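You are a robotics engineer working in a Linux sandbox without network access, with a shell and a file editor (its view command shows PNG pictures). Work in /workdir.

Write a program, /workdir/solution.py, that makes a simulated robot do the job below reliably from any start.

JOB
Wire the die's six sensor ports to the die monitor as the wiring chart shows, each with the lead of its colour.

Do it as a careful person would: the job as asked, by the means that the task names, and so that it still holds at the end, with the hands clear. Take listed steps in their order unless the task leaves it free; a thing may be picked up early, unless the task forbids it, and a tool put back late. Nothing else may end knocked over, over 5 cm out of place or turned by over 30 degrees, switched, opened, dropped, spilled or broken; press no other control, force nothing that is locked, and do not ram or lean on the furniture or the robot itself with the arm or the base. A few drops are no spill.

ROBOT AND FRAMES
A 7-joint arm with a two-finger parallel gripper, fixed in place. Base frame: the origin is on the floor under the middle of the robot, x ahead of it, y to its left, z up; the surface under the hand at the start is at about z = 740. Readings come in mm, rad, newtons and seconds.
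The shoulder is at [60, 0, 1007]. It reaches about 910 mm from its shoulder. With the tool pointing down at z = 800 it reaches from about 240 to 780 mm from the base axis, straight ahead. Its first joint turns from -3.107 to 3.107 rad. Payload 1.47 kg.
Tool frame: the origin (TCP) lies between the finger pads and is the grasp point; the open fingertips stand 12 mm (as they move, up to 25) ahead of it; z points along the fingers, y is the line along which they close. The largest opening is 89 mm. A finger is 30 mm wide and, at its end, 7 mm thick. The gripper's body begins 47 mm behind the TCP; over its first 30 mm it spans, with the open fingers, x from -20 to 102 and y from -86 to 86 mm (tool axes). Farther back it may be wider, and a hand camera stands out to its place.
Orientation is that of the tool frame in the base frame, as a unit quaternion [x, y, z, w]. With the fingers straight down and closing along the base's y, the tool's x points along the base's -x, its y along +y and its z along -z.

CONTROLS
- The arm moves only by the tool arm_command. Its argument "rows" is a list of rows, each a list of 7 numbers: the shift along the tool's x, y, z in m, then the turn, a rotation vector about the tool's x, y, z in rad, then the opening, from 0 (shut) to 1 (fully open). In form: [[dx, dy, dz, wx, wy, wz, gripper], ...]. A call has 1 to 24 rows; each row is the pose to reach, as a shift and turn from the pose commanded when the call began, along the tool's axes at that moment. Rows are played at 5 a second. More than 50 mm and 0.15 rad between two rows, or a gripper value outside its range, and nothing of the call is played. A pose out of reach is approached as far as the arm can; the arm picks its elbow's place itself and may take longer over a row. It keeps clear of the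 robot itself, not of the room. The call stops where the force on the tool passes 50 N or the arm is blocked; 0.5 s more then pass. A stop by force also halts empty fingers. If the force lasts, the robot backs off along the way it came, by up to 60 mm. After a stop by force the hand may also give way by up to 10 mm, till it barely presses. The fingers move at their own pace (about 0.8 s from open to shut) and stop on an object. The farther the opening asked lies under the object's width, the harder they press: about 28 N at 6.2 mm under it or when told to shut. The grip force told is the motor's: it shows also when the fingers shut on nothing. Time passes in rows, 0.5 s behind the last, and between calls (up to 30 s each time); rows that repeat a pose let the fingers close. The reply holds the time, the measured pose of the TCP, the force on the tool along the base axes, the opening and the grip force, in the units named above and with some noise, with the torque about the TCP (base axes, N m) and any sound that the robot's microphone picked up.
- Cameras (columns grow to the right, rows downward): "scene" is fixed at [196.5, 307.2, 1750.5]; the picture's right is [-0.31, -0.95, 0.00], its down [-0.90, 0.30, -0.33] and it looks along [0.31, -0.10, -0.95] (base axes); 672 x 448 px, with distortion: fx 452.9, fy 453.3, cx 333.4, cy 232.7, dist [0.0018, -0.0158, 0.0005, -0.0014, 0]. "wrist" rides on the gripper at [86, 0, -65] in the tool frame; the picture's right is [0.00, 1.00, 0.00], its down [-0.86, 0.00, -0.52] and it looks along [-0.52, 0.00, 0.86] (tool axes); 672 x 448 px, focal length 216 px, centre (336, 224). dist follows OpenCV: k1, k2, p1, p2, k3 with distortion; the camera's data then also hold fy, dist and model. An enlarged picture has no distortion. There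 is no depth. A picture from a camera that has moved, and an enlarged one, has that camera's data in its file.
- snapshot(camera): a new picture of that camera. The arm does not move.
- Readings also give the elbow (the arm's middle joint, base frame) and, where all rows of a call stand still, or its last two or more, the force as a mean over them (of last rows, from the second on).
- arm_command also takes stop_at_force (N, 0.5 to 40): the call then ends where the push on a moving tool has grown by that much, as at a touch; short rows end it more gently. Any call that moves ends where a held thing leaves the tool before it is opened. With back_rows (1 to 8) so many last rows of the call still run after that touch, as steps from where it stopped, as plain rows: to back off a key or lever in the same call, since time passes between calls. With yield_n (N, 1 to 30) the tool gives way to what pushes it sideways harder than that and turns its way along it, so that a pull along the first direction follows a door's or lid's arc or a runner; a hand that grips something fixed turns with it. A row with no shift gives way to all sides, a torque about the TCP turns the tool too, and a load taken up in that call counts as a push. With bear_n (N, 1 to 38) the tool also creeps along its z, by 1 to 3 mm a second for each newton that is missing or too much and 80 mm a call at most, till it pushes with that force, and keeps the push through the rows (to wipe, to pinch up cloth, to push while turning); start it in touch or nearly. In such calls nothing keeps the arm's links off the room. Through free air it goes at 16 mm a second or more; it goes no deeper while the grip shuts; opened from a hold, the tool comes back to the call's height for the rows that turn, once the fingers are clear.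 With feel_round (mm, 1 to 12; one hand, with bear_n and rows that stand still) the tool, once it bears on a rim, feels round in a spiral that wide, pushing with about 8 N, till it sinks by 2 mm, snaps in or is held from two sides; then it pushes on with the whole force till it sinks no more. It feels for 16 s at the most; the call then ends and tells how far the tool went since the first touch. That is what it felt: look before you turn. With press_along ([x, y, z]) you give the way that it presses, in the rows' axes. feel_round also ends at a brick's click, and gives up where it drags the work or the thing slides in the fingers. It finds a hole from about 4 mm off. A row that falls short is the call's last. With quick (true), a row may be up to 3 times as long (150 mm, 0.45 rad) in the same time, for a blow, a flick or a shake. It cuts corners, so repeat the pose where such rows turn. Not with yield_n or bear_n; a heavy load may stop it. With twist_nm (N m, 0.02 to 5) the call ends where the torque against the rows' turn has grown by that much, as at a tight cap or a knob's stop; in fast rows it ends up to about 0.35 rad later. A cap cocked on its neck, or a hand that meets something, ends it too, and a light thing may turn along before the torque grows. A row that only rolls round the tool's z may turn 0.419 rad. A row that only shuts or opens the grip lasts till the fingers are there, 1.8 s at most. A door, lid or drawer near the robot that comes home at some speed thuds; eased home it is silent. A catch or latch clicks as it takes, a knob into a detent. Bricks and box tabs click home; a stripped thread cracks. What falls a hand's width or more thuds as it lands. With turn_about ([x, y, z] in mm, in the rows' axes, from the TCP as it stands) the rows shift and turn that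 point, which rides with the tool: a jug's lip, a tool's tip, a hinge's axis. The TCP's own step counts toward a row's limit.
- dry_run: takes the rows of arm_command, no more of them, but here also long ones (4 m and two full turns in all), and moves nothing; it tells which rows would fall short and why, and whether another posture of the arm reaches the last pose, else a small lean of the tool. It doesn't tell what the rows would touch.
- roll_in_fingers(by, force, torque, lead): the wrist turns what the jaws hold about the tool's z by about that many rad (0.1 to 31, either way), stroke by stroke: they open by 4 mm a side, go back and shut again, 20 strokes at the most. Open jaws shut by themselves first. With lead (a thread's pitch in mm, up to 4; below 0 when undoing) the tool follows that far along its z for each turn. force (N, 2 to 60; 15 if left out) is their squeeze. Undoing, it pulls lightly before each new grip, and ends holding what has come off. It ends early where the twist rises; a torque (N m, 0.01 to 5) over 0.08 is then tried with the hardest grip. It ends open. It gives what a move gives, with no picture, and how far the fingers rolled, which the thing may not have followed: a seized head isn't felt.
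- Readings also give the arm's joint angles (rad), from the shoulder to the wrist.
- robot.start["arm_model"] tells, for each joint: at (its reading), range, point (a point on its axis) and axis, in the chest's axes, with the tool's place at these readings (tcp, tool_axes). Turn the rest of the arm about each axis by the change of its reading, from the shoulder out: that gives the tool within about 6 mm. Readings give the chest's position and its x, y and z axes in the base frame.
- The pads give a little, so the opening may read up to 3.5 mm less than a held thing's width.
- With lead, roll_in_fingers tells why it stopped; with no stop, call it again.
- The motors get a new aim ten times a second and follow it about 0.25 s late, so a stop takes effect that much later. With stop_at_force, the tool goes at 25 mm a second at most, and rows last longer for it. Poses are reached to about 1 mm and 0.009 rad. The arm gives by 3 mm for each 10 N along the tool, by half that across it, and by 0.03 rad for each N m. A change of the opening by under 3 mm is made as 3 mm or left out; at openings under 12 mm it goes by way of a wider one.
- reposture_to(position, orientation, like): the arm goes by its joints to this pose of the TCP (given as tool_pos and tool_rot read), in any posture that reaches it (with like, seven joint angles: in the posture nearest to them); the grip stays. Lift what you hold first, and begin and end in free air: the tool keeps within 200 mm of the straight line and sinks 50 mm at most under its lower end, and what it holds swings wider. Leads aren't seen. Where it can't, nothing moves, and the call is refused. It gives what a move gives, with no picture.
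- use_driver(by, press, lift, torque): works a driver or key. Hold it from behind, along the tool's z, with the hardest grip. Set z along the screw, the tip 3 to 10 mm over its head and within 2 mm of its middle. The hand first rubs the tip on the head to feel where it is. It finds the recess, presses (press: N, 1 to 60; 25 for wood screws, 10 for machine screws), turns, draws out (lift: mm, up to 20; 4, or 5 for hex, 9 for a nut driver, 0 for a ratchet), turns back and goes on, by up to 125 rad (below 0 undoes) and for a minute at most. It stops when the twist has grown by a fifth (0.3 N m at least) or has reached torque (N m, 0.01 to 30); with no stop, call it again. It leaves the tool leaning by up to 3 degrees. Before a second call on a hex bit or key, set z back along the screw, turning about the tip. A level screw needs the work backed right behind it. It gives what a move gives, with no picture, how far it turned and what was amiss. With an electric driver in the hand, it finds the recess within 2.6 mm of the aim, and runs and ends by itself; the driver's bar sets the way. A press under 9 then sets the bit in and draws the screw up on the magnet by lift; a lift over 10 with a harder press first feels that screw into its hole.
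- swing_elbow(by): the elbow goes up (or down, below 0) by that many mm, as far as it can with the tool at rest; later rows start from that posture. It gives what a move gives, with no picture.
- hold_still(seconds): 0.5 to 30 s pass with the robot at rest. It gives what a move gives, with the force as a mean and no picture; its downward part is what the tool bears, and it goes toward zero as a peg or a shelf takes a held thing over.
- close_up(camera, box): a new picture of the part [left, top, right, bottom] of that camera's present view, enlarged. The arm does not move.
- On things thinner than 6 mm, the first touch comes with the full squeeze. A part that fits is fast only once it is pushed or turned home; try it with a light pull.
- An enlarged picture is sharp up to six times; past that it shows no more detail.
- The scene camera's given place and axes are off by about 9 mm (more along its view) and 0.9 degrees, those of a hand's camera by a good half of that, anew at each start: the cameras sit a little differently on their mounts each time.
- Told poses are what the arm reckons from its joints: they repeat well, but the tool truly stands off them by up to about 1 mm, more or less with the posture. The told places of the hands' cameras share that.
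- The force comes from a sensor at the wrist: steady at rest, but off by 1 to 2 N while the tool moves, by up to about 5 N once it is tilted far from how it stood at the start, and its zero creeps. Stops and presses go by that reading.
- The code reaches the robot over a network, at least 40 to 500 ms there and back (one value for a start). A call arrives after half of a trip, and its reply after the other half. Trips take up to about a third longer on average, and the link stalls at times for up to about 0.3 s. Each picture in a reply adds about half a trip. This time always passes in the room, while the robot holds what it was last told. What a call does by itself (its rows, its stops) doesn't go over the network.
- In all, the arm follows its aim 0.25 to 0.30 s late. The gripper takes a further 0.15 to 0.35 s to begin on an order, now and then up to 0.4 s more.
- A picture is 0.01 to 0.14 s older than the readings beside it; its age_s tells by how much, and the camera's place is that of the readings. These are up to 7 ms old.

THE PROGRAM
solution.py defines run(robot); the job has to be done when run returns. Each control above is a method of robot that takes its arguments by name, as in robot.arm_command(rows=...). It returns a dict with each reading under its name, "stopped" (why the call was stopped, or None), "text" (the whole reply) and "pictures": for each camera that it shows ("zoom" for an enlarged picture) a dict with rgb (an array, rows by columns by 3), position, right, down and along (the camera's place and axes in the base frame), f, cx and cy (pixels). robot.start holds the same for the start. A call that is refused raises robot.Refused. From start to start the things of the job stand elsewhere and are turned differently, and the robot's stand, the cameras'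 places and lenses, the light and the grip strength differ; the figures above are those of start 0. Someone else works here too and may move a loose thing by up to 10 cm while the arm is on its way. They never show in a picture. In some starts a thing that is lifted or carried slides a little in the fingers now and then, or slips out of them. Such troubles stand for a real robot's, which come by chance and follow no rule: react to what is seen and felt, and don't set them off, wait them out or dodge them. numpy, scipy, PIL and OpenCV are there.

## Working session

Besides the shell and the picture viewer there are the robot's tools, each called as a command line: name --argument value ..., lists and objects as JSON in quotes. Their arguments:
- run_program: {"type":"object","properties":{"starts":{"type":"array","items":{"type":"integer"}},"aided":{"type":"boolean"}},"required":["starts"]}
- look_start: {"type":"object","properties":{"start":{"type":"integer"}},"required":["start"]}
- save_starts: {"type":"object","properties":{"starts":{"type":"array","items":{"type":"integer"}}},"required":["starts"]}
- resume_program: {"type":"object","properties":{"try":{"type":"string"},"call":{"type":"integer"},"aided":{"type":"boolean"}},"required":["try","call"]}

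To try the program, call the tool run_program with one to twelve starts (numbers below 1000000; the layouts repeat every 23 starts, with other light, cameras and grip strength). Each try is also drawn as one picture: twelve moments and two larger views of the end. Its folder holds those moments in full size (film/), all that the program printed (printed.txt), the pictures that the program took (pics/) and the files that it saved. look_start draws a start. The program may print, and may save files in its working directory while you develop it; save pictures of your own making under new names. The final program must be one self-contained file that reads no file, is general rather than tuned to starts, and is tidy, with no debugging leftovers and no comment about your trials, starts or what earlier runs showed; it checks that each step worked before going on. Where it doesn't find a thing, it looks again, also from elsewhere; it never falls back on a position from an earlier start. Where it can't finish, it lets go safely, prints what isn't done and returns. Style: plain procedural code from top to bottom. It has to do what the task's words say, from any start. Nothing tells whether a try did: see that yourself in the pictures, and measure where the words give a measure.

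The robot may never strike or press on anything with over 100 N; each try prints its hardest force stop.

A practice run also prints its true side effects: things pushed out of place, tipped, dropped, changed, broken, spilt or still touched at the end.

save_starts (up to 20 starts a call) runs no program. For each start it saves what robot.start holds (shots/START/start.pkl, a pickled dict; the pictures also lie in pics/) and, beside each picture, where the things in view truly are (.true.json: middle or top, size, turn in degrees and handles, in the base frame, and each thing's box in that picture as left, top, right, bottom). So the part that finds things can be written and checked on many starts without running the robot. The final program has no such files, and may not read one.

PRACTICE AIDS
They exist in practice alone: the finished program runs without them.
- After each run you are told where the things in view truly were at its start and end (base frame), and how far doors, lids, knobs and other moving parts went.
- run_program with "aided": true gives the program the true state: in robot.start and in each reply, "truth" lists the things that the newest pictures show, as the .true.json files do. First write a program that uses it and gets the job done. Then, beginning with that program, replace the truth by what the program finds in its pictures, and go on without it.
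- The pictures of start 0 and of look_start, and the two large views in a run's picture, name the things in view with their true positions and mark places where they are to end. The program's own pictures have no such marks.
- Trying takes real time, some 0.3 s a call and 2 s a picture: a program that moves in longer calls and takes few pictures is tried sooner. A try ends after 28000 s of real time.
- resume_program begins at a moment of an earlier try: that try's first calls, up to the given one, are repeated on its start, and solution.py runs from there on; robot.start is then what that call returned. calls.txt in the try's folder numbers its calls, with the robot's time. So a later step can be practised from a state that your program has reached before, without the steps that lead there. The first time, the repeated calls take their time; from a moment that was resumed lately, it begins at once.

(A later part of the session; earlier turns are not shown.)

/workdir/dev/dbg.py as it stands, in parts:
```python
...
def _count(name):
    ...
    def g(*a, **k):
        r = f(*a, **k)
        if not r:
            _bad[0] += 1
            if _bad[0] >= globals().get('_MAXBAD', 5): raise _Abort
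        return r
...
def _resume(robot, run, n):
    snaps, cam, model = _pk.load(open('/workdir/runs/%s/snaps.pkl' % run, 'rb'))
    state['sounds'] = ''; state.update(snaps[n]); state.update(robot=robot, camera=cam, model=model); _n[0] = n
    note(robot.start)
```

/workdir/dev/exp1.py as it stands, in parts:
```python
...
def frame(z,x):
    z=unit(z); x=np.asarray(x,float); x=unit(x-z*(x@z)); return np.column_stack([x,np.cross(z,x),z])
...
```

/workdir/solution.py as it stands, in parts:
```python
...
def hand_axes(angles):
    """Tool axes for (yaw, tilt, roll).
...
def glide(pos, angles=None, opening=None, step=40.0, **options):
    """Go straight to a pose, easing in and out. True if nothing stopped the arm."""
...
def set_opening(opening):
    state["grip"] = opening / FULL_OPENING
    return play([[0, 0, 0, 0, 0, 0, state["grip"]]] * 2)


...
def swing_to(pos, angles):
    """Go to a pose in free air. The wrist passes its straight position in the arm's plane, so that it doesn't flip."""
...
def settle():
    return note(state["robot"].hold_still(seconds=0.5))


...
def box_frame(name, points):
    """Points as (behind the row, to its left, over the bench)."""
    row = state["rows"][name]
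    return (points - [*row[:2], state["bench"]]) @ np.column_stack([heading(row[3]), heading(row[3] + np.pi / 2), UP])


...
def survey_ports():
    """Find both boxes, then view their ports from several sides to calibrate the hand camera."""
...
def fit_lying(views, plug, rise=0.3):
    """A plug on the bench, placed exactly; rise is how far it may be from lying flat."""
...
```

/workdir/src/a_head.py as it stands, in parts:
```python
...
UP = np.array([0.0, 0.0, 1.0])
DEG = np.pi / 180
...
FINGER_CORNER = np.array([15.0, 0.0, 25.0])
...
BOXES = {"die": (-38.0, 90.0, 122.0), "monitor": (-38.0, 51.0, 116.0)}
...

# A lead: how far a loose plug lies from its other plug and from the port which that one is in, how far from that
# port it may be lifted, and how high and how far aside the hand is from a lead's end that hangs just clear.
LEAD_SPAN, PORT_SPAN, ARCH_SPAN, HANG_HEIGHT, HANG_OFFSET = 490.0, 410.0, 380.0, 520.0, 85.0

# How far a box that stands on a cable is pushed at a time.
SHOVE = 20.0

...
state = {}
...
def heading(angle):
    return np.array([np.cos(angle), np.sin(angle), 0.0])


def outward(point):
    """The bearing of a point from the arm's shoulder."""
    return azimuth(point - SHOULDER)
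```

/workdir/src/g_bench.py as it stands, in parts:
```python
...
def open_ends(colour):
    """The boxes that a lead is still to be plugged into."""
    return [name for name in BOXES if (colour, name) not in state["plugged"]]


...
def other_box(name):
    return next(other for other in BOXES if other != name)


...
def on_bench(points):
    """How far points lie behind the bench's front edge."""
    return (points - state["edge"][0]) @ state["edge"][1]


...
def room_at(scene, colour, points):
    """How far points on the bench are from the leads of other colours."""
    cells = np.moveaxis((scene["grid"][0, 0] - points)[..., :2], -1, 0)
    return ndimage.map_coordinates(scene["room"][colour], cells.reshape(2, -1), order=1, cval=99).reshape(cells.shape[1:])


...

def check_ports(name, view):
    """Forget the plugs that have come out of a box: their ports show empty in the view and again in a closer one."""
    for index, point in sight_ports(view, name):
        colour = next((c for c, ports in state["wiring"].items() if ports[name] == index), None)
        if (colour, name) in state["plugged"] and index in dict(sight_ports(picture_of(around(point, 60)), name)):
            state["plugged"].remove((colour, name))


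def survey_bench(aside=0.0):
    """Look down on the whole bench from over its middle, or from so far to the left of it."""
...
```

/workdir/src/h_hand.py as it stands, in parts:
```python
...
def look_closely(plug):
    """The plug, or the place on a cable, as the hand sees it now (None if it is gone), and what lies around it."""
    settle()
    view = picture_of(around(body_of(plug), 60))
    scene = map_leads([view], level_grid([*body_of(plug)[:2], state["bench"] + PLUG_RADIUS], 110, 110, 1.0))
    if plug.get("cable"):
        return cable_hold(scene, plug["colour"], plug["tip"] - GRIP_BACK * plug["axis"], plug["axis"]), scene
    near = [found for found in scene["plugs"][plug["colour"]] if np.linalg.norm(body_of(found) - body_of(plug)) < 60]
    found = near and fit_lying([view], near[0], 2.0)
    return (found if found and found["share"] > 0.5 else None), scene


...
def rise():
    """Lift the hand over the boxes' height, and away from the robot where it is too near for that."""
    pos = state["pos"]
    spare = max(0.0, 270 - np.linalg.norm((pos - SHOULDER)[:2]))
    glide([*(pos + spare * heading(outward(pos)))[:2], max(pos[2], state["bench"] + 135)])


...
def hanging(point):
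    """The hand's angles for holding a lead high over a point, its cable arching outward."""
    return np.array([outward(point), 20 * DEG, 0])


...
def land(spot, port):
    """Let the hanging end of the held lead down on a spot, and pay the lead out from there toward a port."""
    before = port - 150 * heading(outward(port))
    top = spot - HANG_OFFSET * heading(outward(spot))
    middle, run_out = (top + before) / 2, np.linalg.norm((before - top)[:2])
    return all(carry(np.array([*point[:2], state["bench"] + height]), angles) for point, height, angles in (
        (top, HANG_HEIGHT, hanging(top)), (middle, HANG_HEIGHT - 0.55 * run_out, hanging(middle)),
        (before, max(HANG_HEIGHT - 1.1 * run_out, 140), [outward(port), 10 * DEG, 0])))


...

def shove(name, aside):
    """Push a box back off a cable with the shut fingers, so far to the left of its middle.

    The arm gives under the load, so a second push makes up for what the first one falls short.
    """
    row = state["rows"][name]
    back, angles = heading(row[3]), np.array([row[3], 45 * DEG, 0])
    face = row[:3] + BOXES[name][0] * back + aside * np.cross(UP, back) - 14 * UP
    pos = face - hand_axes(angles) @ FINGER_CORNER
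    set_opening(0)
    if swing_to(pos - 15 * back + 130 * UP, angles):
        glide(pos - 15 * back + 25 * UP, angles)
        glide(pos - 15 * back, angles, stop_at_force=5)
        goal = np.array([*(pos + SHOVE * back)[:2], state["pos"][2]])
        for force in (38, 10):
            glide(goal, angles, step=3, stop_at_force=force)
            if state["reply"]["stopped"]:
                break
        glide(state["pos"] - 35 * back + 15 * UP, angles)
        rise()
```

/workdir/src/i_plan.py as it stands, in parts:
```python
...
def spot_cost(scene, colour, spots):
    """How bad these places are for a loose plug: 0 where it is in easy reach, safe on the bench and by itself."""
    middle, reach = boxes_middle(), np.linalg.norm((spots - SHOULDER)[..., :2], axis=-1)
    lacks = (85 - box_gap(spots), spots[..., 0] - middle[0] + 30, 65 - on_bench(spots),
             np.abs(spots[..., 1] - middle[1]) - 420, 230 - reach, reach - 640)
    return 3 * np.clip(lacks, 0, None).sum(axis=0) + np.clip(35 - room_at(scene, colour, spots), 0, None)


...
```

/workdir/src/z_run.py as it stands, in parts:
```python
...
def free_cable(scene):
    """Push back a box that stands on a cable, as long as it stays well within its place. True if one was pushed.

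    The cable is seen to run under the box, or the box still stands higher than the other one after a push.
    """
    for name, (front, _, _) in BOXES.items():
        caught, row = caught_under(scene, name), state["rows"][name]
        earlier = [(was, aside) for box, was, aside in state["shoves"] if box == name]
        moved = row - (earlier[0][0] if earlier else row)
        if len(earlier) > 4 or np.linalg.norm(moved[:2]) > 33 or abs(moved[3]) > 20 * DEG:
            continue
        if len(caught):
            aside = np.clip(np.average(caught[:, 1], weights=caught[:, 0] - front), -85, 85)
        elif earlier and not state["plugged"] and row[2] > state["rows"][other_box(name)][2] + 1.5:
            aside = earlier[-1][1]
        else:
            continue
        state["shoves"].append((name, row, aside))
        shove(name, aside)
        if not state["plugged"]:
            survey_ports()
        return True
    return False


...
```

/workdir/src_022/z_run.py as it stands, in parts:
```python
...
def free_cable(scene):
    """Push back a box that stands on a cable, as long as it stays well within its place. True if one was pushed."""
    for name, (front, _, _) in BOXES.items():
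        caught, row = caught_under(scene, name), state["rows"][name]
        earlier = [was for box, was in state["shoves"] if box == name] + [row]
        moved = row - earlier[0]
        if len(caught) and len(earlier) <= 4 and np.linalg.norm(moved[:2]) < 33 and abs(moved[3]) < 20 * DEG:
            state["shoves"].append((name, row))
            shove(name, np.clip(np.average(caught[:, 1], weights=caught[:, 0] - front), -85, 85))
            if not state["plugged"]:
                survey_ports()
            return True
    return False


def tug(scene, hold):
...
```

View /workdir/pics/v.png

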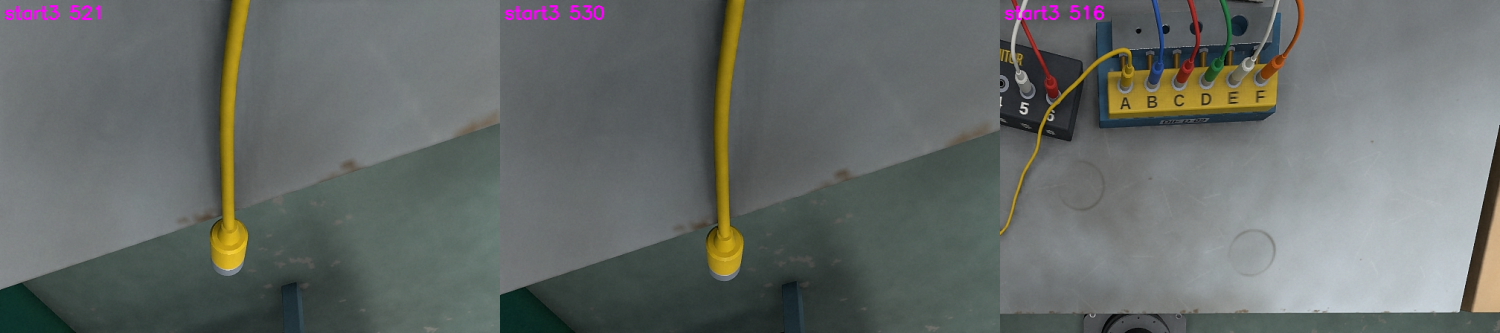

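```bash
cd /workdir && python3 - <<'EOF'
def sub(f,a,b):
    s=open(f).read(); assert s.count(a)==1,(f,a,s.count(a)); open(f,'w').write(s.replace(a,b))
sub('src/h_hand.py','''    found = near and fit_lying([view], near[0], 2.0)
    return (found if found and found["share"] > 0.5 else None), scene
''','''    fits = ((fit_lying([view], guess, 2.0), least) for guess, least in [*zip(near, [0.5]), (plug, 0.7)])
    return next((found for found, least in fits if found["share"] > least), None), scene
''')
sub('src/h_hand.py','''        (top, HANG_HEIGHT, hanging(top)), (middle, HANG_HEIGHT - 0.55 * run_out, hanging(middle)),
        (before, max(HANG_HEIGHT - 1.1 * run_out, 140), [outward(port), 10 * DEG, 0])))''','''        (top, HANG_HEIGHT, hanging(top)), (top, TOUCH_HEIGHT, hanging(top)),
        (middle, TOUCH_HEIGHT - 0.52 * run_out, hanging(middle)),
        (before, max(TOUCH_HEIGHT - 1.04 * run_out, 140), [outward(port), 10 * DEG, 0])))''')
sub('src/a_head.py','''# A lead: how far a loose plug lies from its other plug and from the port which that one is in, how far from that
# port it may be lifted, and how high and how far aside the hand is from a lead's end that hangs just clear.
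LEAD_SPAN, PORT_SPAN, ARCH_SPAN, HANG_HEIGHT, HANG_OFFSET = 490.0, 410.0, 380.0, 520.0, 85.0
''','''# A lead: how far a loose plug lies from its other plug and from the port which that one is in, and how far from
# that port it may be lifted.
LEAD_SPAN, PORT_SPAN, ARCH_SPAN = 490.0, 410.0, 380.0

# A hanging lead: how high the hand is when its end is clear of the bench and when it touches, and how far aside.
HANG_HEIGHT, TOUCH_HEIGHT, HANG_OFFSET = 520.0, 490.0, 85.0
''')
sub('src/i_plan.py','''    return 3 * np.clip(lacks, 0, None).sum(axis=0) + np.clip(35 - room_at(scene, colour, spots), 0, None)
''','''    wishes = (35 - room_at(scene, colour, spots), 0.25 * (120 - on_bench(spots)))
    return 3 * np.clip(lacks, 0, None).sum(axis=0) + np.clip(wishes, 0, None).sum(axis=0)
''')
s=open('src/h_hand.py').read()
s=s[:s.index('def shove(')]+'''def shove(name, aside):
    """Push a box back off a cable with the shut fingers, so far to the left of its middle.

    The fingers push upward too, which takes weight off the box's front edge.
    """
    row = state["rows"][name]
    back, angles = heading(row[3]), np.array([row[3], 45 * DEG, 0])
    face = row[:3] + BOXES[name][0] * back + aside * np.cross(UP, back) - 24 * UP
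    pos = face - hand_axes(angles) @ FINGER_CORNER
    set_opening(0)
    if swing_to(pos - 15 * back + 130 * UP, angles):
        glide(pos - 15 * back + 25 * UP, angles)
        glide(pos - 15 * back, angles, stop_at_force=5)
        weight = np.array(settle()["contact_force"])
        glide(state["pos"] + 15 * back, stop_at_force=5)
        for _ in range(14):
            force = state["reply"]["contact_force"] - weight
            corner = state["pos"] + state["axes"] @ FINGER_CORNER - face
            if corner @ back > SHOVE or corner[2] > 18 or force @ back < -36:
                break
            glide(state["pos"] + 4 * back + np.clip(0.4 * force[2] - 0.2 * force @ back, -2, 5) * UP)
        glide(state["pos"] - 35 * back + 10 * UP)
        rise()
'''
open('src/h_hand.py','w').write(s)
sub('src/g_bench.py','''def check_ports(''','''def nearest_cable(scene, name):
    """The points of loose leads that come nearest to the foot of a box's front, in the box's frame."""
    front, _, half = BOXES[name]
    loose = [colour for colour in scene["points"] if len(open_ends(colour)) == 2]
    points = box_frame(name, np.vstack([part for c in loose for part in (scene["points"][c], *scene["gaps"][c])]))
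    points = points[(np.abs(points[:, 1]) < half) & (np.abs(points[:, 0] - front) < 15)]
    return points[points[:, 0] > points[:, 0].max(initial=-np.inf) - 3]


def check_ports(''')
sub('src/z_run.py','''        earlier = [(was, aside) for box, was, aside in state["shoves"] if box == name]
        moved = row - (earlier[0][0] if earlier else row)
        if len(earlier) > 4 or np.linalg.norm(moved[:2]) > 33 or abs(moved[3]) > 20 * DEG:
            continue
        if len(caught):
            aside = np.clip(np.average(caught[:, 1], weights=caught[:, 0] - front), -85, 85)
        elif earlier and not state["plugged"] and row[2] > state["rows"][other_box(name)][2] + 1.5:
            aside = earlier[-1][1]
        else:
            continue
        state["shoves"].append((name, row, aside))
        shove(name, aside)
        if not state["plugged"]:
            survey_ports()
        return True
''','''        earlier = [was for box, was in state["shoves"] if box == name] + [row]
        moved = row - earlier[0]
        if not len(caught) and not state["plugged"] and row[2] > state["rows"][other_box(name)][2] + 1.5:
            caught = nearest_cable(scene, name)
        if len(caught) and len(earlier) <= 5 and np.linalg.norm(moved[:2]) < 30 and abs(moved[3]) < 20 * DEG:
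            state["shoves"].append((name, row))
            shove(name, np.clip(np.average(caught[:, 1], weights=np.maximum(caught[:, 0] - front, 2)), -85, 85))
            if not state["plugged"]:
                survey_ports()
            return True
''')
sub('src/z_run.py','The cable is seen to run under the box, or the box still stands higher than the other one after a push.','The cable is seen to run under the box, or along the foot of a box that stands higher than the other one.')
sub('src/a_head.py','SHOVE = 20.0','SHOVE = 16.0')
EOF
cat > dev/exp7.py <<'EOF'
def _main(robot):
    _resume(robot, '023_start47', 42)
    g0 = glide
    def gl(*a, **k):
        r = g0(*a, **k)
        if state['grip'] == 0 and state['pos'][2] < 800: print(np.round(state['pos'] + state['axes'] @ FINGER_CORNER, 1), state['reply']['contact_force'], state['reply'].get('heard'))
        return r
    globals()['glide'] = gl
    while free_cable(survey_bench()):
        print([np.round(r * [1, 1, 1, 57.3, 180], 1) for r in state['rows'].values()])
EOF
cat src/*.py dev/dbg.py dev/exp7.py > solution.py; sed -n 40,44p runs/023_start47/calls.txt | cut -c1-100
```

```text
40 50.5 s hold_still
41 50.6 s close_up
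42 50.8 s close_up
43 53.8 s arm_command
44 56.4 s reposture_to
```

resume_program --try "023_start47" --call 42

```text
start 47: the program crashed; ended at 51 s after 0 calls; force stops 0; side effects: none; picture: runs/024_start47/film.png
truly, at the start (base frame, mm): yellow lead middle [405.0, 170.0, 743.0]; yellow plug middle [387.0, 441.0, 747.0], turned 4.0 degrees; yellow plug middle [424.0, -102.0, 747.0], turned -176.0 degrees; blue lead middle [268.0, 225.0, 743.0]; blue plug middle [271.0, 477.0, 747.0], turned 180.0 degrees; blue plug middle [266.0, -27.0, 747.0], turned -1.0 degrees; red lead middle [509.0, 187.0, 742.0]; red plug middle [474.0, 457.0, 747.0], turned -172.0 degrees; red plug middle [547.0, -82.0, 748.0], turned 33.0 degrees; green lead middle [336.0, 327.0, 744.0]; green plug middle [319.0, 577.0, 747.0], turned -176.0 degrees; green plug middle [315.0, 81.0, 747.0], turned -18.0 degrees; white lead middle [428.0, 320.0, 743.0]; white plug middle [416.0, 571.0, 747.0], turned 3.0 degrees; white plug middle [441.0, 68.0, 747.0], turned -177.0 degrees; orange lead middle [348.0, 216.0, 744.0]
truly, at the end (base frame, mm): yellow lead middle [405.0, 170.0, 743.0]; yellow plug middle [387.0, 441.0, 747.0], turned 4.0 degrees; yellow plug middle [424.0, -102.0, 747.0], turned -176.0 degrees; blue lead middle [268.0, 225.0, 743.0]; blue plug middle [271.0, 477.0, 747.0], turned 180.0 degrees; blue plug middle [266.0, -27.0, 747.0], turned -1.0 degrees; red lead middle [509.0, 187.0, 742.0]; red plug middle [474.0, 457.0, 747.0], turned -172.0 degrees; red plug middle [547.0, -82.0, 748.0], turned 33.0 degrees; green lead middle [336.0, 327.0, 744.0]; green plug middle [319.0, 577.0, 747.0], turned -176.0 degrees; green plug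 middle [315.0, 81.0, 747.0], turned -18.0 degrees; white lead middle [428.0, 320.0, 743.0]; white plug middle [416.0, 571.0, 747.0], turned 3.0 degrees; white plug middle [441.0, 68.0, 747.0], turned -177.0 degrees; orange lead middle [348.0, 216.0, 744.0]
Traceback (most recent call last):
  File "solution.py", line 1523, in run
    try: globals().get('_main', _run0)(_R(robot))
         ~~~~~~~~~~~~~~~~~~~~~~~~~~~~~^^^^^^^^^^^
  File "solution.py", line 1533, in _main
    _resume(robot, '023_start47', 42)
    ~~~~~~~^^^^^^^^^^^^^^^^^^^^^^^^^^
  File "solution.py", line 1530, in _resume
    state['sounds'] = ''; state.update(snaps[n]); state.update(robot=robot, camera=cam, model=model); _n[0] = n
                                       ~~~~~^^^
KeyError: 42

During handling of the above exception, another exception occurred:

Traceback (most recent call last):
  File "solution.py", line 1527, in run
    print('plugged', len(state['plugged']), 'bad', _bad[0], 'real %.0f' % (_tm.time() - t))
                         ~~~~~^^^^^^^^^^^
KeyError: 'plugged'
```

```bash
cd /workdir && sed -i "s/'023_start47', 42/'023_start47', 40/" dev/exp7.py && cat src/*.py dev/dbg.py dev/exp7.py > solution.py
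```

```text
(no output)
```

resume_program --try "023_start47" --call 40

```text
start 47: the program ran to its end; ended at 240 s after 143 calls; force stops 1, the hardest at 50 N; side effects: none; picture: runs/025_start47/film.png
truly, at the start (base frame, mm): yellow lead middle [405.0, 170.0, 743.0]; yellow plug middle [387.0, 441.0, 747.0], turned 4.0 degrees; yellow plug middle [424.0, -102.0, 747.0], turned -176.0 degrees; blue lead middle [268.0, 225.0, 743.0]; blue plug middle [271.0, 477.0, 747.0], turned 180.0 degrees; blue plug middle [266.0, -27.0, 747.0], turned -1.0 degrees; red lead middle [509.0, 187.0, 742.0]; red plug middle [474.0, 457.0, 747.0], turned -172.0 degrees; red plug middle [547.0, -82.0, 748.0], turned 33.0 degrees; green lead middle [336.0, 327.0, 744.0]; green plug middle [319.0, 577.0, 747.0], turned -176.0 degrees; green plug middle [315.0, 81.0, 747.0], turned -18.0 degrees; white lead middle [428.0, 320.0, 743.0]; white plug middle [416.0, 571.0, 747.0], turned 3.0 degrees; white plug middle [441.0, 68.0, 747.0], turned -177.0 degrees; orange lead middle [348.0, 216.0, 744.0]
truly, at the end (base frame, mm): yellow lead middle [405.0, 170.0, 743.0]; yellow plug middle [387.0, 441.0, 747.0], turned 4.0 degrees; yellow plug middle [424.0, -102.0, 747.0], turned -176.0 degrees; blue lead middle [268.0, 225.0, 743.0]; blue plug middle [271.0, 477.0, 747.0], turned 180.0 degrees; blue plug middle [266.0, -27.0, 747.0], turned -1.0 degrees; red lead middle [510.0, 187.0, 743.0]; red plug middle [478.0, 457.0, 748.0], turned 10.0 degrees; red plug middle [547.0, -82.0, 748.0], turned -174.0 degrees; green lead middle [336.0, 327.0, 744.0]; green plug middle [319.0, 577.0, 747.0], turned -176.0 degrees; green plug middle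 [315.0, 81.0, 747.0], turned -18.0 degrees; white lead middle [428.0, 320.0, 743.0]; white plug middle [416.0, 571.0, 747.0], turned 3.0 degrees; white plug middle [441.0, 68.0, 747.0], turned -177.0 degrees; orange lead middle [348.0, 216.0, 744.0]
[485.2  70.  769.5] [0.4, -0.3, -0.1] None
[500.2  70.1 769.3] [0.5, -0.7, -0.2] None
[501.4  70.5 769.1] [-4.3, -0.9, 1.9] None
[501.6  70.4 769.3] [-9.8, -1.2, -0.4] None
[501.7  70.4 769.2] [-15.5, -0.8, -1.1] None
[501.9  70.6 769.2] [-22.5, -0.6, -1.2] None
[502.1  70.7 769.4] [-26.0, -1.1, -6.6] None
[506.8  69.  770.4] [-23.0, -2.7, -4.6] None
[507.   68.9 770.5] [-29.0, -3.5, -5.5] None
[506.8  68.8 770.7] [-32.1, -3.0, -10.2] None
[522.8  69.5 781.8] [-17.3, -2.8, -9.3] None
[array([554.4,  94.6, 791.9,   5.2,   0.1]), array([551.3, 385.2, 789.1,   1.9,  -0.3])]
[508.4  10.8 792.6] [0.4, -0.6, -0.1] None
[508.4  10.8 767.8] [0.0, -0.2, -0.2] None
[523.4  12.1 767.9] [0.1, -0.5, -0.3] None
[525.8  12.4 767.7] [-2.8, -1.4, 0.2] None
[525.7  12.4 767.7] [-10.9, -2.1, 2.1] None
[525.8  12.3 767.9] [-14.1, -1.8, -1.0] None
[526.   12.3 767.9] [-21.0, -2.3, -1.5] None
[526.1  12.5 767.9] [-24.4, -3.2, -6.7] None
[534.6  10.9 771.4] [-16.2, -5.6, -8.2] None
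[542.5  11.8 775.1] [-13.0, -4.6, -5.4] None
[516.3  11.2 790.6] [0.5, -0.6, -0.2] None
[array([564.1,  93.3, 791.4,   8.9,   0. ]), array([551.6, 385.2, 789. ,   1.9,   0.2])]
[510.4  96.  792.4] [0.0, 0.0, -0.2] None
[509.4  96.9 767.4] [-0.1, -0.1, 0.2] None
[524.7  98.9 767.6] [-0.2, -0.3, -0.6] None
[526.9  99.4 768. ] [-4.1, -0.9, 1.5] None
[527.   99.4 768. ] [-10.8, -1.8, 2.2] None
[526.9  99.3 768.1] [-15.0, -2.9, -1.0] None
[527.   99.3 768.1] [-21.5, -2.9, -0.7] None
[527.1  99.3 768.2] [-25.4, -3.6, -5.3] None
[527.2  99.3 768.4] [-30.3, -4.7, -6.5] None
[527.3  99.6 768.5] [-34.3, -4.7, -10.1] None
[527.4  99.6 768.5] [-40.5, -5.1, -10.7] None
[533.6 100.5 773.7] [0.3, -0.2, 0.3] None
[array([569.3,  94.4, 789. ,   8.3,  -0.2]), array([551.5, 385.2, 788.8,   1.9,  -0.2])]
plugged 0 bad 0 real 68
```

```bash
cd /workdir && python3 - <<'EOF'
def sub(f,a,b):
    s=open(f).read(); assert s.count(a)==1,(f,a,s.count(a)); open(f,'w').write(s.replace(a,b))
sub('src/h_hand.py','''            if corner @ back > SHOVE or corner[2] > 18 or force @ back < -36:
                break
            glide(state["pos"] + 4 * back + np.clip(0.4 * force[2] - 0.2 * force @ back, -2, 5) * UP)
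        glide(state["pos"] - 35 * back + 10 * UP)
''','''            if corner @ back > SHOVE or corner[2] > 18 or np.linalg.norm(force) > 37:
                break
            glide(state["pos"] + 3.5 * back + np.clip(0.4 * (force[2] - 0.75 * force @ back), -2, 6) * UP)
        glide(state["pos"] - 45 * back)
''')
sub('src/h_hand.py','for _ in range(14):\n            force = state["reply"]["contact_force"] - weight','for _ in range(16):\n            force = state["reply"]["contact_force"] - weight')
sub('dev/dbg.py',"globals().get('_MAXBAD', 5)","globals().get('_MAXBAD', 8)")
EOF
cat src/*.py dev/dbg.py > solution.py
```

```text
(no output)
```

run_program --starts '[70,88,80,82,85,90,91,76,77,75]'

```text
start 70: the program ran to its end; ended at 1650 s after 747 calls; force stops 0; side effects: none; picture: runs/026_start70/film.png
truly, at the start (base frame, mm): yellow lead middle [405.0, 170.0, 743.0]; yellow plug middle [386.0, 441.0, 747.0], turned 4.0 degrees; yellow plug middle [424.0, -101.0, 747.0], turned -176.0 degrees; blue lead middle [268.0, 225.0, 743.0]; blue plug middle [271.0, 477.0, 747.0], turned 180.0 degrees; blue plug middle [266.0, -27.0, 747.0], turned -1.0 degrees; red lead middle [509.0, 187.0, 742.0]; red plug middle [474.0, 457.0, 747.0], turned -172.0 degrees; red plug middle [547.0, -82.0, 748.0], turned 33.0 degrees; green lead middle [336.0, 327.0, 744.0]; green plug middle [319.0, 577.0, 747.0], turned -176.0 degrees; green plug middle [315.0, 81.0, 747.0], turned -18.0 degrees; white lead middle [428.0, 320.0, 743.0]; white plug middle [415.0, 571.0, 747.0], turned 3.0 degrees; white plug middle [441.0, 68.0, 747.0], turned -177.0 degrees; orange lead middle [348.0, 216.0, 744.0]
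truly, at the end (base frame, mm): yellow lead middle [647.0, 285.0, 799.0]; yellow plug middle [552.0, 366.0, 809.0], turned 34.0 degrees; yellow plug middle [547.0, 112.0, 800.0], turned -59.0 degrees; blue lead middle [624.0, 308.0, 813.0]; blue plug middle [548.0, 474.0, 808.0], turned 0.0 degrees; blue plug middle [601.0, 94.0, 787.0], turned -152.0 degrees; red lead middle [499.0, 190.0, 751.0]; red plug middle [485.0, 458.0, 748.0], turned 5.0 degrees; red plug middle [530.0, -37.0, 747.0], turned -89.0 degrees; green lead middle [602.0, 266.0, 863.0]; green plug middle [549.0, 438.0, 808.0], turned 26.0 degrees; green plug middle [572.0, 75.0, 811.0], turned -161.0 degrees; white lead middle [615.0, 203.0, 820.0]; white plug middle [553.0, 330.0, 809.0], turned 27.0 degrees; white plug middle [580.0, 40.0, 813.0], turned -63.0 degrees; orange lead middle [621.0, 202.0, 856.0]
aborted
plugged 8 bad 8 real 993

start 88: the program ran to its end; ended at 1348 s after 602 calls; force stops 0; side effects: none; picture: runs/026_start88/film.png
truly, at the start (base frame, mm): yellow lead middle [441.0, 340.0, 743.0]; yellow plug middle [451.0, 608.0, 747.0], turned -13.0 degrees; yellow plug middle [439.0, 69.0, 747.0], turned 178.0 degrees; blue lead middle [314.0, 283.0, 743.0]; blue plug middle [321.0, 535.0, 747.0], turned 179.0 degrees; blue plug middle [308.0, 31.0, 747.0], turned -2.0 degrees; red lead middle [517.0, 319.0, 743.0]; red plug middle [518.0, 590.0, 747.0], turned 0.0 degrees; red plug middle [513.0, 47.0, 747.0], turned 179.0 degrees; green lead middle [407.0, 257.0, 743.0]; green plug middle [410.0, 508.0, 747.0], turned -1.0 degrees; green plug middle [405.0, 5.0, 747.0], turned -180.0 degrees; white lead middle [534.0, 201.0, 744.0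]; white plug middle [727.0, 263.0, 770.0], turned 32.0 degrees; white plug middle [470.0, -7.0, 747.0], turned 4.0 degrees; orange lead middle [377.0, 321.0, 743.0]
truly, at the end (base frame, mm): yellow lead middle [682.0, 300.0, 864.0]; yellow plug middle [578.0, 386.0, 808.0], turned 27.0 degrees; yellow plug middle [599.0, 224.0, 808.0], turned -149.0 degrees; blue lead middle [649.0, 345.0, 846.0]; blue plug middle [576.0, 494.0, 808.0], turned 25.0 degrees; blue plug middle [595.0, 188.0, 808.0], turned -151.0 degrees; red lead middle [660.0, 233.0, 873.0]; red plug middle [580.0, 314.0, 808.0], turned 93.0 degrees; red plug middle [591.0, 152.0, 808.0], turned -127.0 degrees; green lead middle [642.0, 285.0, 854.0]; green plug middle [577.0, 458.0, 809.0], turned 9.0 degrees; green plug middle [586.0, 116.0, 808.0], turned -170.0 degrees; white lead middle [656.0, 211.0, 837.0]; white plug middle [580.0, 350.0, 808.0], turned -35.0 degrees; white plug middle [582.0, 81.0, 808.0], turned -161.0 degrees; orange lead middle [643.0, 235.0, 851.0]
All six leads are plugged in as the chart shows.
plugged 12 bad 2 real 906

start 80: the program ran to its end; ended at 1145 s after 553 calls; force stops 0; side effects: none; picture: runs/026_start80/film.png
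truly, at the start (base frame, mm): yellow lead middle [456.0, 231.0, 743.0]; yellow plug middle [471.0, 502.0, 747.0], turned -3.0 degrees; yellow plug middle [440.0, -40.0, 747.0], turned 177.0 degrees; blue lead middle [335.0, 131.0, 746.0]; blue plug middle [503.0, 245.0, 751.0], turned 82.0 degrees; blue plug middle [302.0, -99.0, 747.0], turned 5.0 degrees; red lead middle [512.0, 80.0, 743.0]; red plug middle [509.0, 351.0, 747.0], turned -1.0 degrees; red plug middle [510.0, -192.0, 747.0], turned 180.0 degrees; green lead middle [328.0, 249.0, 744.0]; green plug middle [305.0, 493.0, 747.0], turned 174.0 degrees; green plug middle [447.0, 40.0, 751.0], turned 47.0 degrees; white lead middle [525.0, 179.0, 743.0]; white plug middle [521.0, 430.0, 747.0], turned -178.0 degrees; white plug middle [528.0, -73.0, 747.0], turned -178.0 degrees; orange lead middle [387.0, 226.0, 743.0]
truly, at the end (base frame, mm): yellow lead middle [693.0, 164.0, 847.0]; yellow plug middle [599.0, 241.0, 808.0], turned 14.0 degrees; yellow plug middle [599.0, 78.0, 809.0], turned -138.0 degrees; blue lead middle [662.0, 200.0, 849.0]; blue plug middle [601.0, 43.0, 809.0], turned -31.0 degrees; blue plug middle [597.0, 349.0, 809.0], turned -116.0 degrees; red lead middle [682.0, 118.0, 884.0]; red plug middle [600.0, 169.0, 809.0], turned 33.0 degrees; red plug middle [601.0, 7.0, 809.0], turned 179.0 degrees; green lead middle [655.0, 150.0, 853.0]; green plug middle [597.0, 313.0, 809.0], turned 17.0 degrees; green plug middle [604.0, -29.0, 809.0], turned -122.0 degrees; white lead middle [674.0, 77.0, 860.0]; white plug middle [600.0, 205.0, 809.0], turned 31.0 degrees; white plug middle [605.0, -65.0, 809.0], turned -161.0 degrees; orange lead middle [660.0, 100.0, 848.0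]
All six leads are plugged in as the chart shows.
plugged 12 bad 0 real 742

start 82: the program ran to its end; ended at 1136 s after 535 calls; force stops 0; side effects: none; picture: runs/026_start82/film.png
truly, at the start (base frame, mm): yellow lead middle [390.0, 219.0, 743.0]; yellow plug middle [388.0, 491.0, 747.0], turned 0.0 degrees; yellow plug middle [392.0, -52.0, 747.0], turned -180.0 degrees; blue lead middle [267.0, 102.0, 743.0]; blue plug middle [263.0, 354.0, 747.0], turned -179.0 degrees; blue plug middle [272.0, -149.0, 747.0], turned 1.0 degrees; red lead middle [451.0, 237.0, 743.0]; red plug middle [429.0, 508.0, 747.0], turned 4.0 degrees; red plug middle [470.0, -34.0, 747.0], turned -176.0 degrees; green lead middle [486.0, 60.0, 743.0]; green plug middle [473.0, 311.0, 747.0], turned 3.0 degrees; green plug middle [499.0, -192.0, 747.0], turned -177.0 degrees; white lead middle [423.0, 180.0, 743.0]; white plug middle [423.0, 432.0, 747.0], turned 0.0 degrees; white plug middle [423.0, -72.0, 747.0], turned -179.0 degrees; orange lead middle [318.0, 269.0, 743.0]
truly, at the end (base frame, mm): yellow lead middle [662.0, 248.0, 860.0]; yellow plug middle [569.0, 322.0, 809.0], turned 22.0 degrees; yellow plug middle [573.0, 140.0, 808.0], turned -167.0 degrees; blue lead middle [621.0, 277.0, 846.0]; blue plug middle [557.0, 429.0, 809.0], turned 29.0 degrees; blue plug middle [572.0, 105.0, 808.0], turned -150.0 degrees; red lead middle [633.0, 197.0, 817.0]; red plug middle [578.0, 251.0, 809.0], turned 22.0 degrees; red plug middle [568.0, 69.0, 809.0], turned -71.0 degrees; green lead middle [611.0, 223.0, 853.0]; green plug middle [562.0, 393.0, 809.0], turned 28.0 degrees; green plug middle [567.0, 33.0, 808.0], turned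 -150.0 degrees; white lead middle [637.0, 141.0, 861.0]; white plug middle [574.0, 286.0, 809.0], turned 50.0 degrees; white plug middle [563.0, -3.0, 809.0], turned 179.0 degrees; orange lead middle [615.0, 171.0, 841.0]
All six leads are plugged in as the chart shows.
plugged 12 bad 0 real 750

start 85: the program ran to its end; ended at 1638 s after 820 calls; force stops 1, the hardest at 50 N; side effects: none; picture: runs/026_start85/film.png
truly, at the start (base frame, mm): yellow lead middle [528.0, -7.0, 743.0]; yellow plug middle [532.0, 264.0, 747.0], turned -1.0 degrees; yellow plug middle [527.0, -279.0, 747.0], turned 180.0 degrees; blue lead middle [311.0, 119.0, 743.0]; blue plug middle [312.0, 370.0, 747.0], turned 180.0 degrees; blue plug middle [311.0, -133.0, 747.0], turned 0.0 degrees; red lead middle [550.0, 159.0, 744.0]; red plug middle [598.0, 427.0, 747.0], turned -9.0 degrees; red plug middle [502.0, -108.0, 747.0], turned 175.0 degrees; green lead middle [400.0, 43.0, 743.0]; green plug middle [412.0, 294.0, 747.0], turned 174.0 degrees; green plug middle [395.0, -209.0, 747.0], turned -1.0 degrees; white lead middle [493.0, 160.0, 743.0]; white plug middle [530.0, 409.0, 747.0], turned -9.0 degrees; white plug middle [456.0, -89.0, 747.0], turned 172.0 degrees; orange lead middle [378.0, 131.0, 743.0]
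truly, at the end (base frame, mm): yellow lead middle [641.0, 71.0, 862.0]; yellow plug middle [632.0, 185.0, 809.0], turned 11.0 degrees; yellow plug middle [609.0, 23.0, 808.0], turned -145.0 degrees; blue lead middle [696.0, 138.0, 845.0]; blue plug middle [655.0, 290.0, 809.0], turned 9.0 degrees; blue plug middle [612.0, -12.0, 808.0], turned -170.0 degrees; red lead middle [701.0, 15.0, 867.0]; red plug middle [619.0, 114.0, 809.0], turned 24.0 degrees; red plug middle [612.0, -49.0, 808.0], turned -177.0 degrees; green lead middle [686.0, 73.0, 852.0]; green plug middle [648.0, 254.0, 809.0], turned -7.0 degrees; green plug middle [614.0, -84.0, 809.0], turned 164.0 degrees; white lead middle [693.0, 15.0, 862.0]; white plug middle [626.0, 149.0, 809.0], turned 6.0 degrees; white plug middle [615.0, -120.0, 808.0], turned -159.0 degrees; orange lead middle [687.0, 35.0, 855.0]
All six leads are plugged in as the chart shows.
plugged 12 bad 1 real 958

start 90: the program ran to its end; ended at 1295 s after 569 calls; force stops 0; side effects: none; picture: runs/026_start90/film.png
truly, at the start (base frame, mm): yellow lead middle [527.0, 204.0, 745.0]; yellow plug middle [532.0, 475.0, 747.0], turned -8.0 degrees; yellow plug middle [508.0, -62.0, 747.0], turned 158.0 degrees; blue lead middle [430.0, 27.0, 746.0]; blue plug middle [557.0, -18.0, 748.0], turned 14.0 degrees; blue plug middle [361.0, -164.0, 747.0], turned 0.0 degrees; red lead middle [565.0, 48.0, 743.0]; red plug middle [557.0, 320.0, 747.0], turned 1.0 degrees; red plug middle [571.0, -223.0, 747.0], turned -179.0 degrees; green lead middle [460.0, 22.0, 743.0]; green plug middle [440.0, 273.0, 747.0], turned -9.0 degrees; green plug middle [481.0, -229.0, 747.0], turned 1.0 degrees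; white lead middle [498.0, 118.0, 743.0]; white plug middle [492.0, 360.0, 747.0], turned 168.0 degrees; white plug middle [510.0, -123.0, 747.0], turned -15.0 degrees; orange lead middle [375.0, 154.0, 743.0]
truly, at the end (base frame, mm): yellow lead middle [726.0, 164.0, 861.0]; yellow plug middle [651.0, 202.0, 808.0], turned 91.0 degrees; yellow plug middle [642.0, 46.0, 808.0], turned 129.0 degrees; blue lead middle [708.0, 155.0, 846.0]; blue plug middle [640.0, 310.0, 808.0], turned -48.0 degrees; blue plug middle [641.0, 11.0, 808.0], turned -144.0 degrees; red lead middle [738.0, 52.0, 833.0]; red plug middle [660.0, 131.0, 808.0], turned 23.0 degrees; red plug middle [638.0, -25.0, 809.0], turned -128.0 degrees; green lead middle [698.0, 115.0, 852.0]; green plug middle [644.0, 274.0, 808.0], turned 16.0 degrees; green plug middle [636.0, -61.0, 809.0], turned -146.0 degrees; white lead middle [716.0, 31.0, 855.0]; white plug middle [656.0, 167.0, 808.0], turned 45.0 degrees; white plug middle [633.0, -97.0, 808.0], turned 168.0 degrees; orange lead middle [702.0, 60.0, 845.0]
All six leads are plugged in as the chart shows.
plugged 12 bad 1 real 874

start 91: the program ran to its end; ended at 1763 s after 738 calls; force stops 0; side effects: none; picture: runs/026_start91/film.png
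truly, at the start (base frame, mm): yellow lead middle [546.0, 171.0, 743.0]; yellow plug middle [561.0, 442.0, 747.0], turned -6.0 degrees; yellow plug middle [526.0, -98.0, 747.0], turned 176.0 degrees; blue lead middle [436.0, 187.0, 743.0]; blue plug middle [451.0, 439.0, 747.0], turned 177.0 degrees; blue plug middle [421.0, -64.0, 747.0], turned -4.0 degrees; red lead middle [659.0, 136.0, 743.0]; red plug middle [714.0, 402.0, 747.0], turned 167.0 degrees; red plug middle [637.0, -134.0, 747.0], turned 0.0 degrees; green lead middle [499.0, 80.0, 743.0]; green plug middle [499.0, 332.0, 747.0], turned -1.0 degrees; green plug middle [499.0, -172.0, 747.0], turned -179.0 degrees; white lead middle [598.0, 185.0, 743.0]; white plug middle [623.0, 435.0, 747.0], turned -6.0 degrees; white plug middle [572.0, -65.0, 747.0], turned 175.0 degrees; orange lead middle [509.0, 20.0, 745.0]
truly, at the end (base frame, mm): yellow lead middle [815.0, 91.0, 849.0]; yellow plug middle [733.0, 199.0, 808.0], turned 10.0 degrees; yellow plug middle [717.0, 29.0, 808.0], turned -168.0 degrees; blue lead middle [792.0, 139.0, 851.0]; blue plug middle [741.0, 307.0, 808.0], turned -8.0 degrees; blue plug middle [718.0, -7.0, 808.0], turned 176.0 degrees; red lead middle [815.0, 26.0, 853.0]; red plug middle [729.0, 128.0, 809.0], turned 73.0 degrees; red plug middle [720.0, -43.0, 808.0], turned 138.0 degrees; green lead middle [783.0, 87.0, 849.0]; green plug middle [739.0, 271.0, 808.0], turned -12.0 degrees; green plug middle [721.0, -79.0, 808.0], turned 166.0 degrees; white lead middle [800.0, 24.0, 853.0]; white plug middle [731.0, 164.0, 808.0], turned 2.0 degrees; white plug middle [723.0, -115.0, 808.0], turned -159.0 degrees; orange lead middle [779.0, 55.0, 842.0]
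All six leads are plugged in as the chart shows.
plugged 12 bad 3 real 1026

start 76: the program ran to its end; ended at 1318 s after 597 calls; force stops 0; side effects: none; picture: runs/026_start76/film.png
truly, at the start (base frame, mm): yellow lead middle [378.0, 126.0, 743.0]; yellow plug middle [385.0, 397.0, 747.0], turned -1.0 degrees; yellow plug middle [372.0, -146.0, 747.0], turned 179.0 degrees; blue lead middle [370.0, 284.0, 744.0]; blue plug middle [356.0, 535.0, 747.0], turned 2.0 degrees; blue plug middle [424.0, 40.0, 747.0], turned -156.0 degrees; red lead middle [475.0, 313.0, 744.0]; red plug middle [515.0, 582.0, 747.0], turned -12.0 degrees; red plug middle [462.0, 44.0, 747.0], turned -168.0 degrees; green lead middle [346.0, 176.0, 743.0]; green plug middle [310.0, 425.0, 747.0], turned -167.0 degrees; green plug middle [362.0, -75.0, 747.0], turned 2.0 degrees; white lead middle [466.0, 256.0, 743.0]; white plug middle [431.0, 503.0, 747.0], turned -173.0 degrees; white plug middle [502.0, 9.0, 747.0], turned 0.0 degrees; orange lead middle [304.0, 229.0, 743.0]
truly, at the end (base frame, mm): yellow lead middle [646.0, 240.0, 837.0]; yellow plug middle [536.0, 298.0, 808.0], turned 42.0 degrees; yellow plug middle [580.0, 131.0, 808.0], turned -133.0 degrees; blue lead middle [613.0, 251.0, 843.0]; blue plug middle [533.0, 406.0, 808.0], turned 19.0 degrees; blue plug middle [578.0, 95.0, 808.0], turned 180.0 degrees; red lead middle [630.0, 191.0, 848.0]; red plug middle [537.0, 226.0, 809.0], turned 105.0 degrees; red plug middle [574.0, 59.0, 809.0], turned -99.0 degrees; green lead middle [598.0, 214.0, 845.0]; green plug middle [535.0, 370.0, 809.0], turned 23.0 degrees; green plug middle [573.0, 24.0, 808.0], turned 172.0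 degrees; white lead middle [620.0, 141.0, 868.0]; white plug middle [537.0, 262.0, 808.0], turned 17.0 degrees; white plug middle [569.0, -12.0, 809.0], turned -136.0 degrees; orange lead middle [578.0, 130.0, 843.0]
All six leads are plugged in as the chart shows.
plugged 12 bad 2 real 939

start 77: the program ran to its end; ended at 1247 s after 563 calls; force stops 0; side effects: none; picture: runs/026_start77/film.png
truly, at the start (base frame, mm): yellow lead middle [486.0, 180.0, 743.0]; yellow plug middle [486.0, 452.0, 747.0], turned 0.0 degrees; yellow plug middle [486.0, -92.0, 747.0], turned -180.0 degrees; blue lead middle [366.0, 168.0, 743.0]; blue plug middle [367.0, 420.0, 747.0], turned 180.0 degrees; blue plug middle [364.0, -84.0, 747.0], turned -1.0 degrees; red lead middle [570.0, 152.0, 743.0]; red plug middle [578.0, 424.0, 747.0], turned -2.0 degrees; red plug middle [559.0, -120.0, 747.0], turned 178.0 degrees; green lead middle [450.0, 168.0, 743.0]; green plug middle [449.0, 420.0, 747.0], turned 0.0 degrees; green plug middle [450.0, -83.0, 747.0], turned -179.0 degrees; white lead middle [550.0, 301.0, 743.0]; white plug middle [562.0, 552.0, 747.0], turned -3.0 degrees; white plug middle [538.0, 49.0, 747.0], turned 178.0 degrees; orange lead middle [420.0, 221.0, 743.0]
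truly, at the end (base frame, mm): yellow lead middle [759.0, 227.0, 853.0]; yellow plug middle [661.0, 301.0, 808.0], turned 24.0 degrees; yellow plug middle [674.0, 130.0, 808.0], turned -135.0 degrees; blue lead middle [714.0, 262.0, 854.0]; blue plug middle [645.0, 407.0, 808.0], turned 30.0 degrees; blue plug middle [665.0, 95.0, 808.0], turned -162.0 degrees; red lead middle [757.0, 148.0, 854.0]; red plug middle [672.0, 229.0, 808.0], turned 25.0 degrees; red plug middle [656.0, 60.0, 808.0], turned 175.0 degrees; green lead middle [705.0, 194.0, 845.0]; green plug middle [651.0, 371.0, 808.0], turned 0.0 degrees; green plug middle [648.0, 25.0, 808.0], turned -178.0 degrees; white lead middle [726.0, 121.0, 853.0]; white plug middle [667.0, 265.0, 808.0], turned 16.0 degrees; white plug middle [639.0, -10.0, 808.0], turned 177.0 degrees; orange lead middle [701.0, 152.0, 836.0]
All six leads are plugged in as the chart shows.
plugged 12 bad 1 real 830

start 75: the program ran to its end; ended at 1441 s after 675 calls; force stops 0; side effects: none; picture: runs/026_start75/film.png
truly, at the start (base frame, mm): yellow lead middle [511.0, 373.0, 743.0]; yellow plug middle [489.0, 644.0, 747.0], turned 5.0 degrees; yellow plug middle [534.0, 102.0, 747.0], turned -175.0 degrees; blue lead middle [312.0, 247.0, 743.0]; blue plug middle [316.0, 499.0, 747.0], turned 179.0 degrees; blue plug middle [309.0, -5.0, 747.0], turned -1.0 degrees; red lead middle [580.0, 229.0, 742.0]; red plug middle [550.0, 499.0, 747.0], turned -171.0 degrees; red plug middle [612.0, -41.0, 747.0], turned 8.0 degrees; green lead middle [358.0, 330.0, 743.0]; green plug middle [318.0, 577.0, 747.0], turned -170.0 degrees; green plug middle [403.0, 84.0, 747.0], turned 3.0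 degrees; white lead middle [456.0, 267.0, 743.0]; white plug middle [453.0, 518.0, 747.0], turned 0.0 degrees; white plug middle [458.0, 15.0, 747.0], turned -179.0 degrees; orange lead middle [384.0, 359.0, 743.0]
truly, at the end (base frame, mm): yellow lead middle [709.0, 309.0, 851.0]; yellow plug middle [620.0, 417.0, 809.0], turned 25.0 degrees; yellow plug middle [622.0, 233.0, 809.0], turned -147.0 degrees; blue lead middle [674.0, 372.0, 847.0]; blue plug middle [614.0, 525.0, 809.0], turned 24.0 degrees; blue plug middle [628.0, 198.0, 809.0], turned -148.0 degrees; red lead middle [708.0, 236.0, 862.0]; red plug middle [623.0, 345.0, 809.0], turned 85.0 degrees; red plug middle [630.0, 162.0, 809.0], turned 154.0 degrees; green lead middle [672.0, 313.0, 850.0]; green plug middle [616.0, 488.0, 809.0], turned 19.0 degrees; green plug middle [636.0, 127.0, 808.0], turned -156.0 degrees; white lead middle [705.0, 242.0, 854.0]; white plug middle [623.0, 381.0, 809.0], turned 44.0 degrees; white plug middle [641.0, 91.0, 808.0], turned -180.0 degrees; orange lead middle [685.0, 256.0, 847.0]
All six leads are plugged in as the chart shows.
plugged 12 bad 2 real 901
```

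```bash
cd /workdir && cp solution.py sol_026.py && cp -r src src_026 && python3 dev/lg.py 026_start70 | cut -c1-210; grep -h "survey_ports" runs/026_start70/log.txt | cut -c1-12,70-230
```

```text
== 026_start70
61 glide [490.7 61.1 799.2] pos [511.2 64.6 816.] F [-2.6, -0.1, 4.0] w 0.0 stop
63 shove (die, -30.57) -> None
110 glide [514.8 2.5 795.5] pos [536.2 6. 812.5] F [-1.1, -0.1, 5.2] w 0.0 stop
112 shove (die, -85.00) -> None
142 blue [267 -19] -90 OK | 182 blue [403 486] 120 OK | 221 white [406 566] 90 OK | 262 white [410 -25] -135
308 push False 0.2@[-0.3 -0.7 -2.2]/11N 0.2@[2.4 -1.2 -1.3]/12N 1.7@[-2.6 -0.7 -3.9]/9N 3.1@[-2.2 -0.7 -7.]/26N
345 push True 0.1@[-0.2 -1.1 0.7]/11N 0.2@[3.2 -1. 0.9]/10N 1.8@[-2.8 -0.5 -2.4]/9N 6.1@[-1.9 -0.7 -8.5]/21N seen [-2.6 -0.7 -8.2] tilt 25.8
353 yellow [387 435] 90 OK | 396 yellow [429 -11] -105
407 REFUSED reposture_to [463.1 148.7 893.7] it found no way there; nothing moved OK | 431 red [544 -76] -83
441 glide [399.8 133. 1026.8] pos [448.5 63.1 950.5] F [0.5, 0.6, -2.9] w 14.8 stop the force on the tool changed by as much a
441 carry ([399.8 133. 1026.8], [1.74 0.01 0.]) -> False pos [448.5 63.1 950.5] F [0.5, 0.6, -2.9] w 14.8 stop the force on the tool changed by as much a heard None
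447 hoist ([480.8 451.3 748.3]) -> False
452 red [542 -70] -60
462 glide [399.8 135.8 1026.8] pos [448.8 63.9 948.1] F [1.3, 1.2, -4.2] w 14.5 stop the force on the tool changed by as much a
462 carry ([399.8 135.8 1026.8], [2.16 -0. 0.]) -> False pos [448.8 63.9 948.1] F [1.3, 1.2, -4.2] w 14.5 stop the force on the tool changed by as much a heard None
468 hoist ([477.8 451. 748.3]) -> False
473 red [541 -66] -45
474 HEARD reposture_to pop, pop
483 glide [399.8 144.2 1026.8] pos [443.5 78.8 953.3] F [0.6, 1.0, -3.2] w 14.8 stop the force on the tool changed by as much a
483 carry ([399.8 144.2 1026.8], [2.43 -0.43 -0.]) -> False pos [443.5 78.8 953.3] F [0.6, 1.0, -3.2] w 14.8 stop the force on the tool changed by as much a heard None
489 hoist ([476.8 451.3 748.3]) -> False
496 blue [626 621] 33 cab=1
500 look_closely (<blue [626.5 621.5 748.3] 33 cab=1.00>) -> (None, )
500 take (<blue [626.5 621.5 748.3] 33 cab=1.00>) -> False pos [609.4 610.5 873.4] F [-1.0, -1.0, 1.0] w 22.8 stop heard None
505 red [538 -60] -30
515 glide [399.8 146.9 1026.8] pos [441.8 81.9 953.9] F [0.7, 0.8, -2.5] w 14.8 stop the force on the tool changed by as much a
515 carry ([399.8 146.9 1026.8], [2.67 -0.44 -0.]) -> False pos [441.8 81.9 953.9] F [0.7, 0.8, -2.5] w 14.8 stop the force on the tool changed by as much a heard None
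521 hoist ([476.8 451. 748.3]) -> False
526 red [535 -54] -23
536 glide [399.8 150.3 1026.8] pos [442.4 82.4 948.6] F [0.7, 0.6, -2.4] w 14.8 stop the force on the tool changed by as much a
536 carry ([399.8 150.3 1026.8], [2.86 -0.43 -0.]) -> False pos [442.4 82.4 948.6] F [0.7, 0.6, -2.4] w 14.8 stop the force on the tool changed by as much a heard None
542 hoist ([481.8 452.3 748.3]) -> False
547 orange [354 -49] -90 OK | 587 orange [381 360] 142 OK | 624 green [306 588] 105 OK | 668 green [384 95] -120 OK | 703 red [532 -48] -15
713 glide [399.3 151.9 1026.8] pos [436.1 94.3 958.6] F [0.6, 0.7, -3.4] w 14.8 stop the force on the tool changed by as much a
713 carry ([399.3 151.9 1026.8], [2.87 -0.43 -0.]) -> False pos [436.1 94.3 958.6] F [0.6, 0.7, -3.4] w 14.8 stop the force on the tool changed by as much a heard None
719 hoist ([481.3 451.3 748.3]) -> False
724 red [527 -45] -15
738 glide [399.3 154.4 1026.8] pos [428.5 105. 966.3] F [0.8, 1.6, -4.8] w 14.8 stop the force on the tool changed by as much a
738 carry ([399.3 154.4 1026.8], [-3.06 -0.44 0.]) -> False pos [428.5 105. 966.3] F [0.8, 1.6, -4.8] w 14.8 stop the force on the tool changed by as much a heard None
746 hoist ([485.3 451.3 748.3]) -> False
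26 37s surve8]', '([550.7 385.5 790.5   2.1  -0.1], [536.7  95.8 793.7   2.2   0. ])')
88 123s surv27]', '([555.2  93.5 793.3   6.5   0.2], [550.9 385.4 790.2   2.   -0.3])')
137 196s sur.27]', '([568.6  92.8 792.7  11.8   0. ], [550.8 385.7 790.2   2.1  -0.2])')
```

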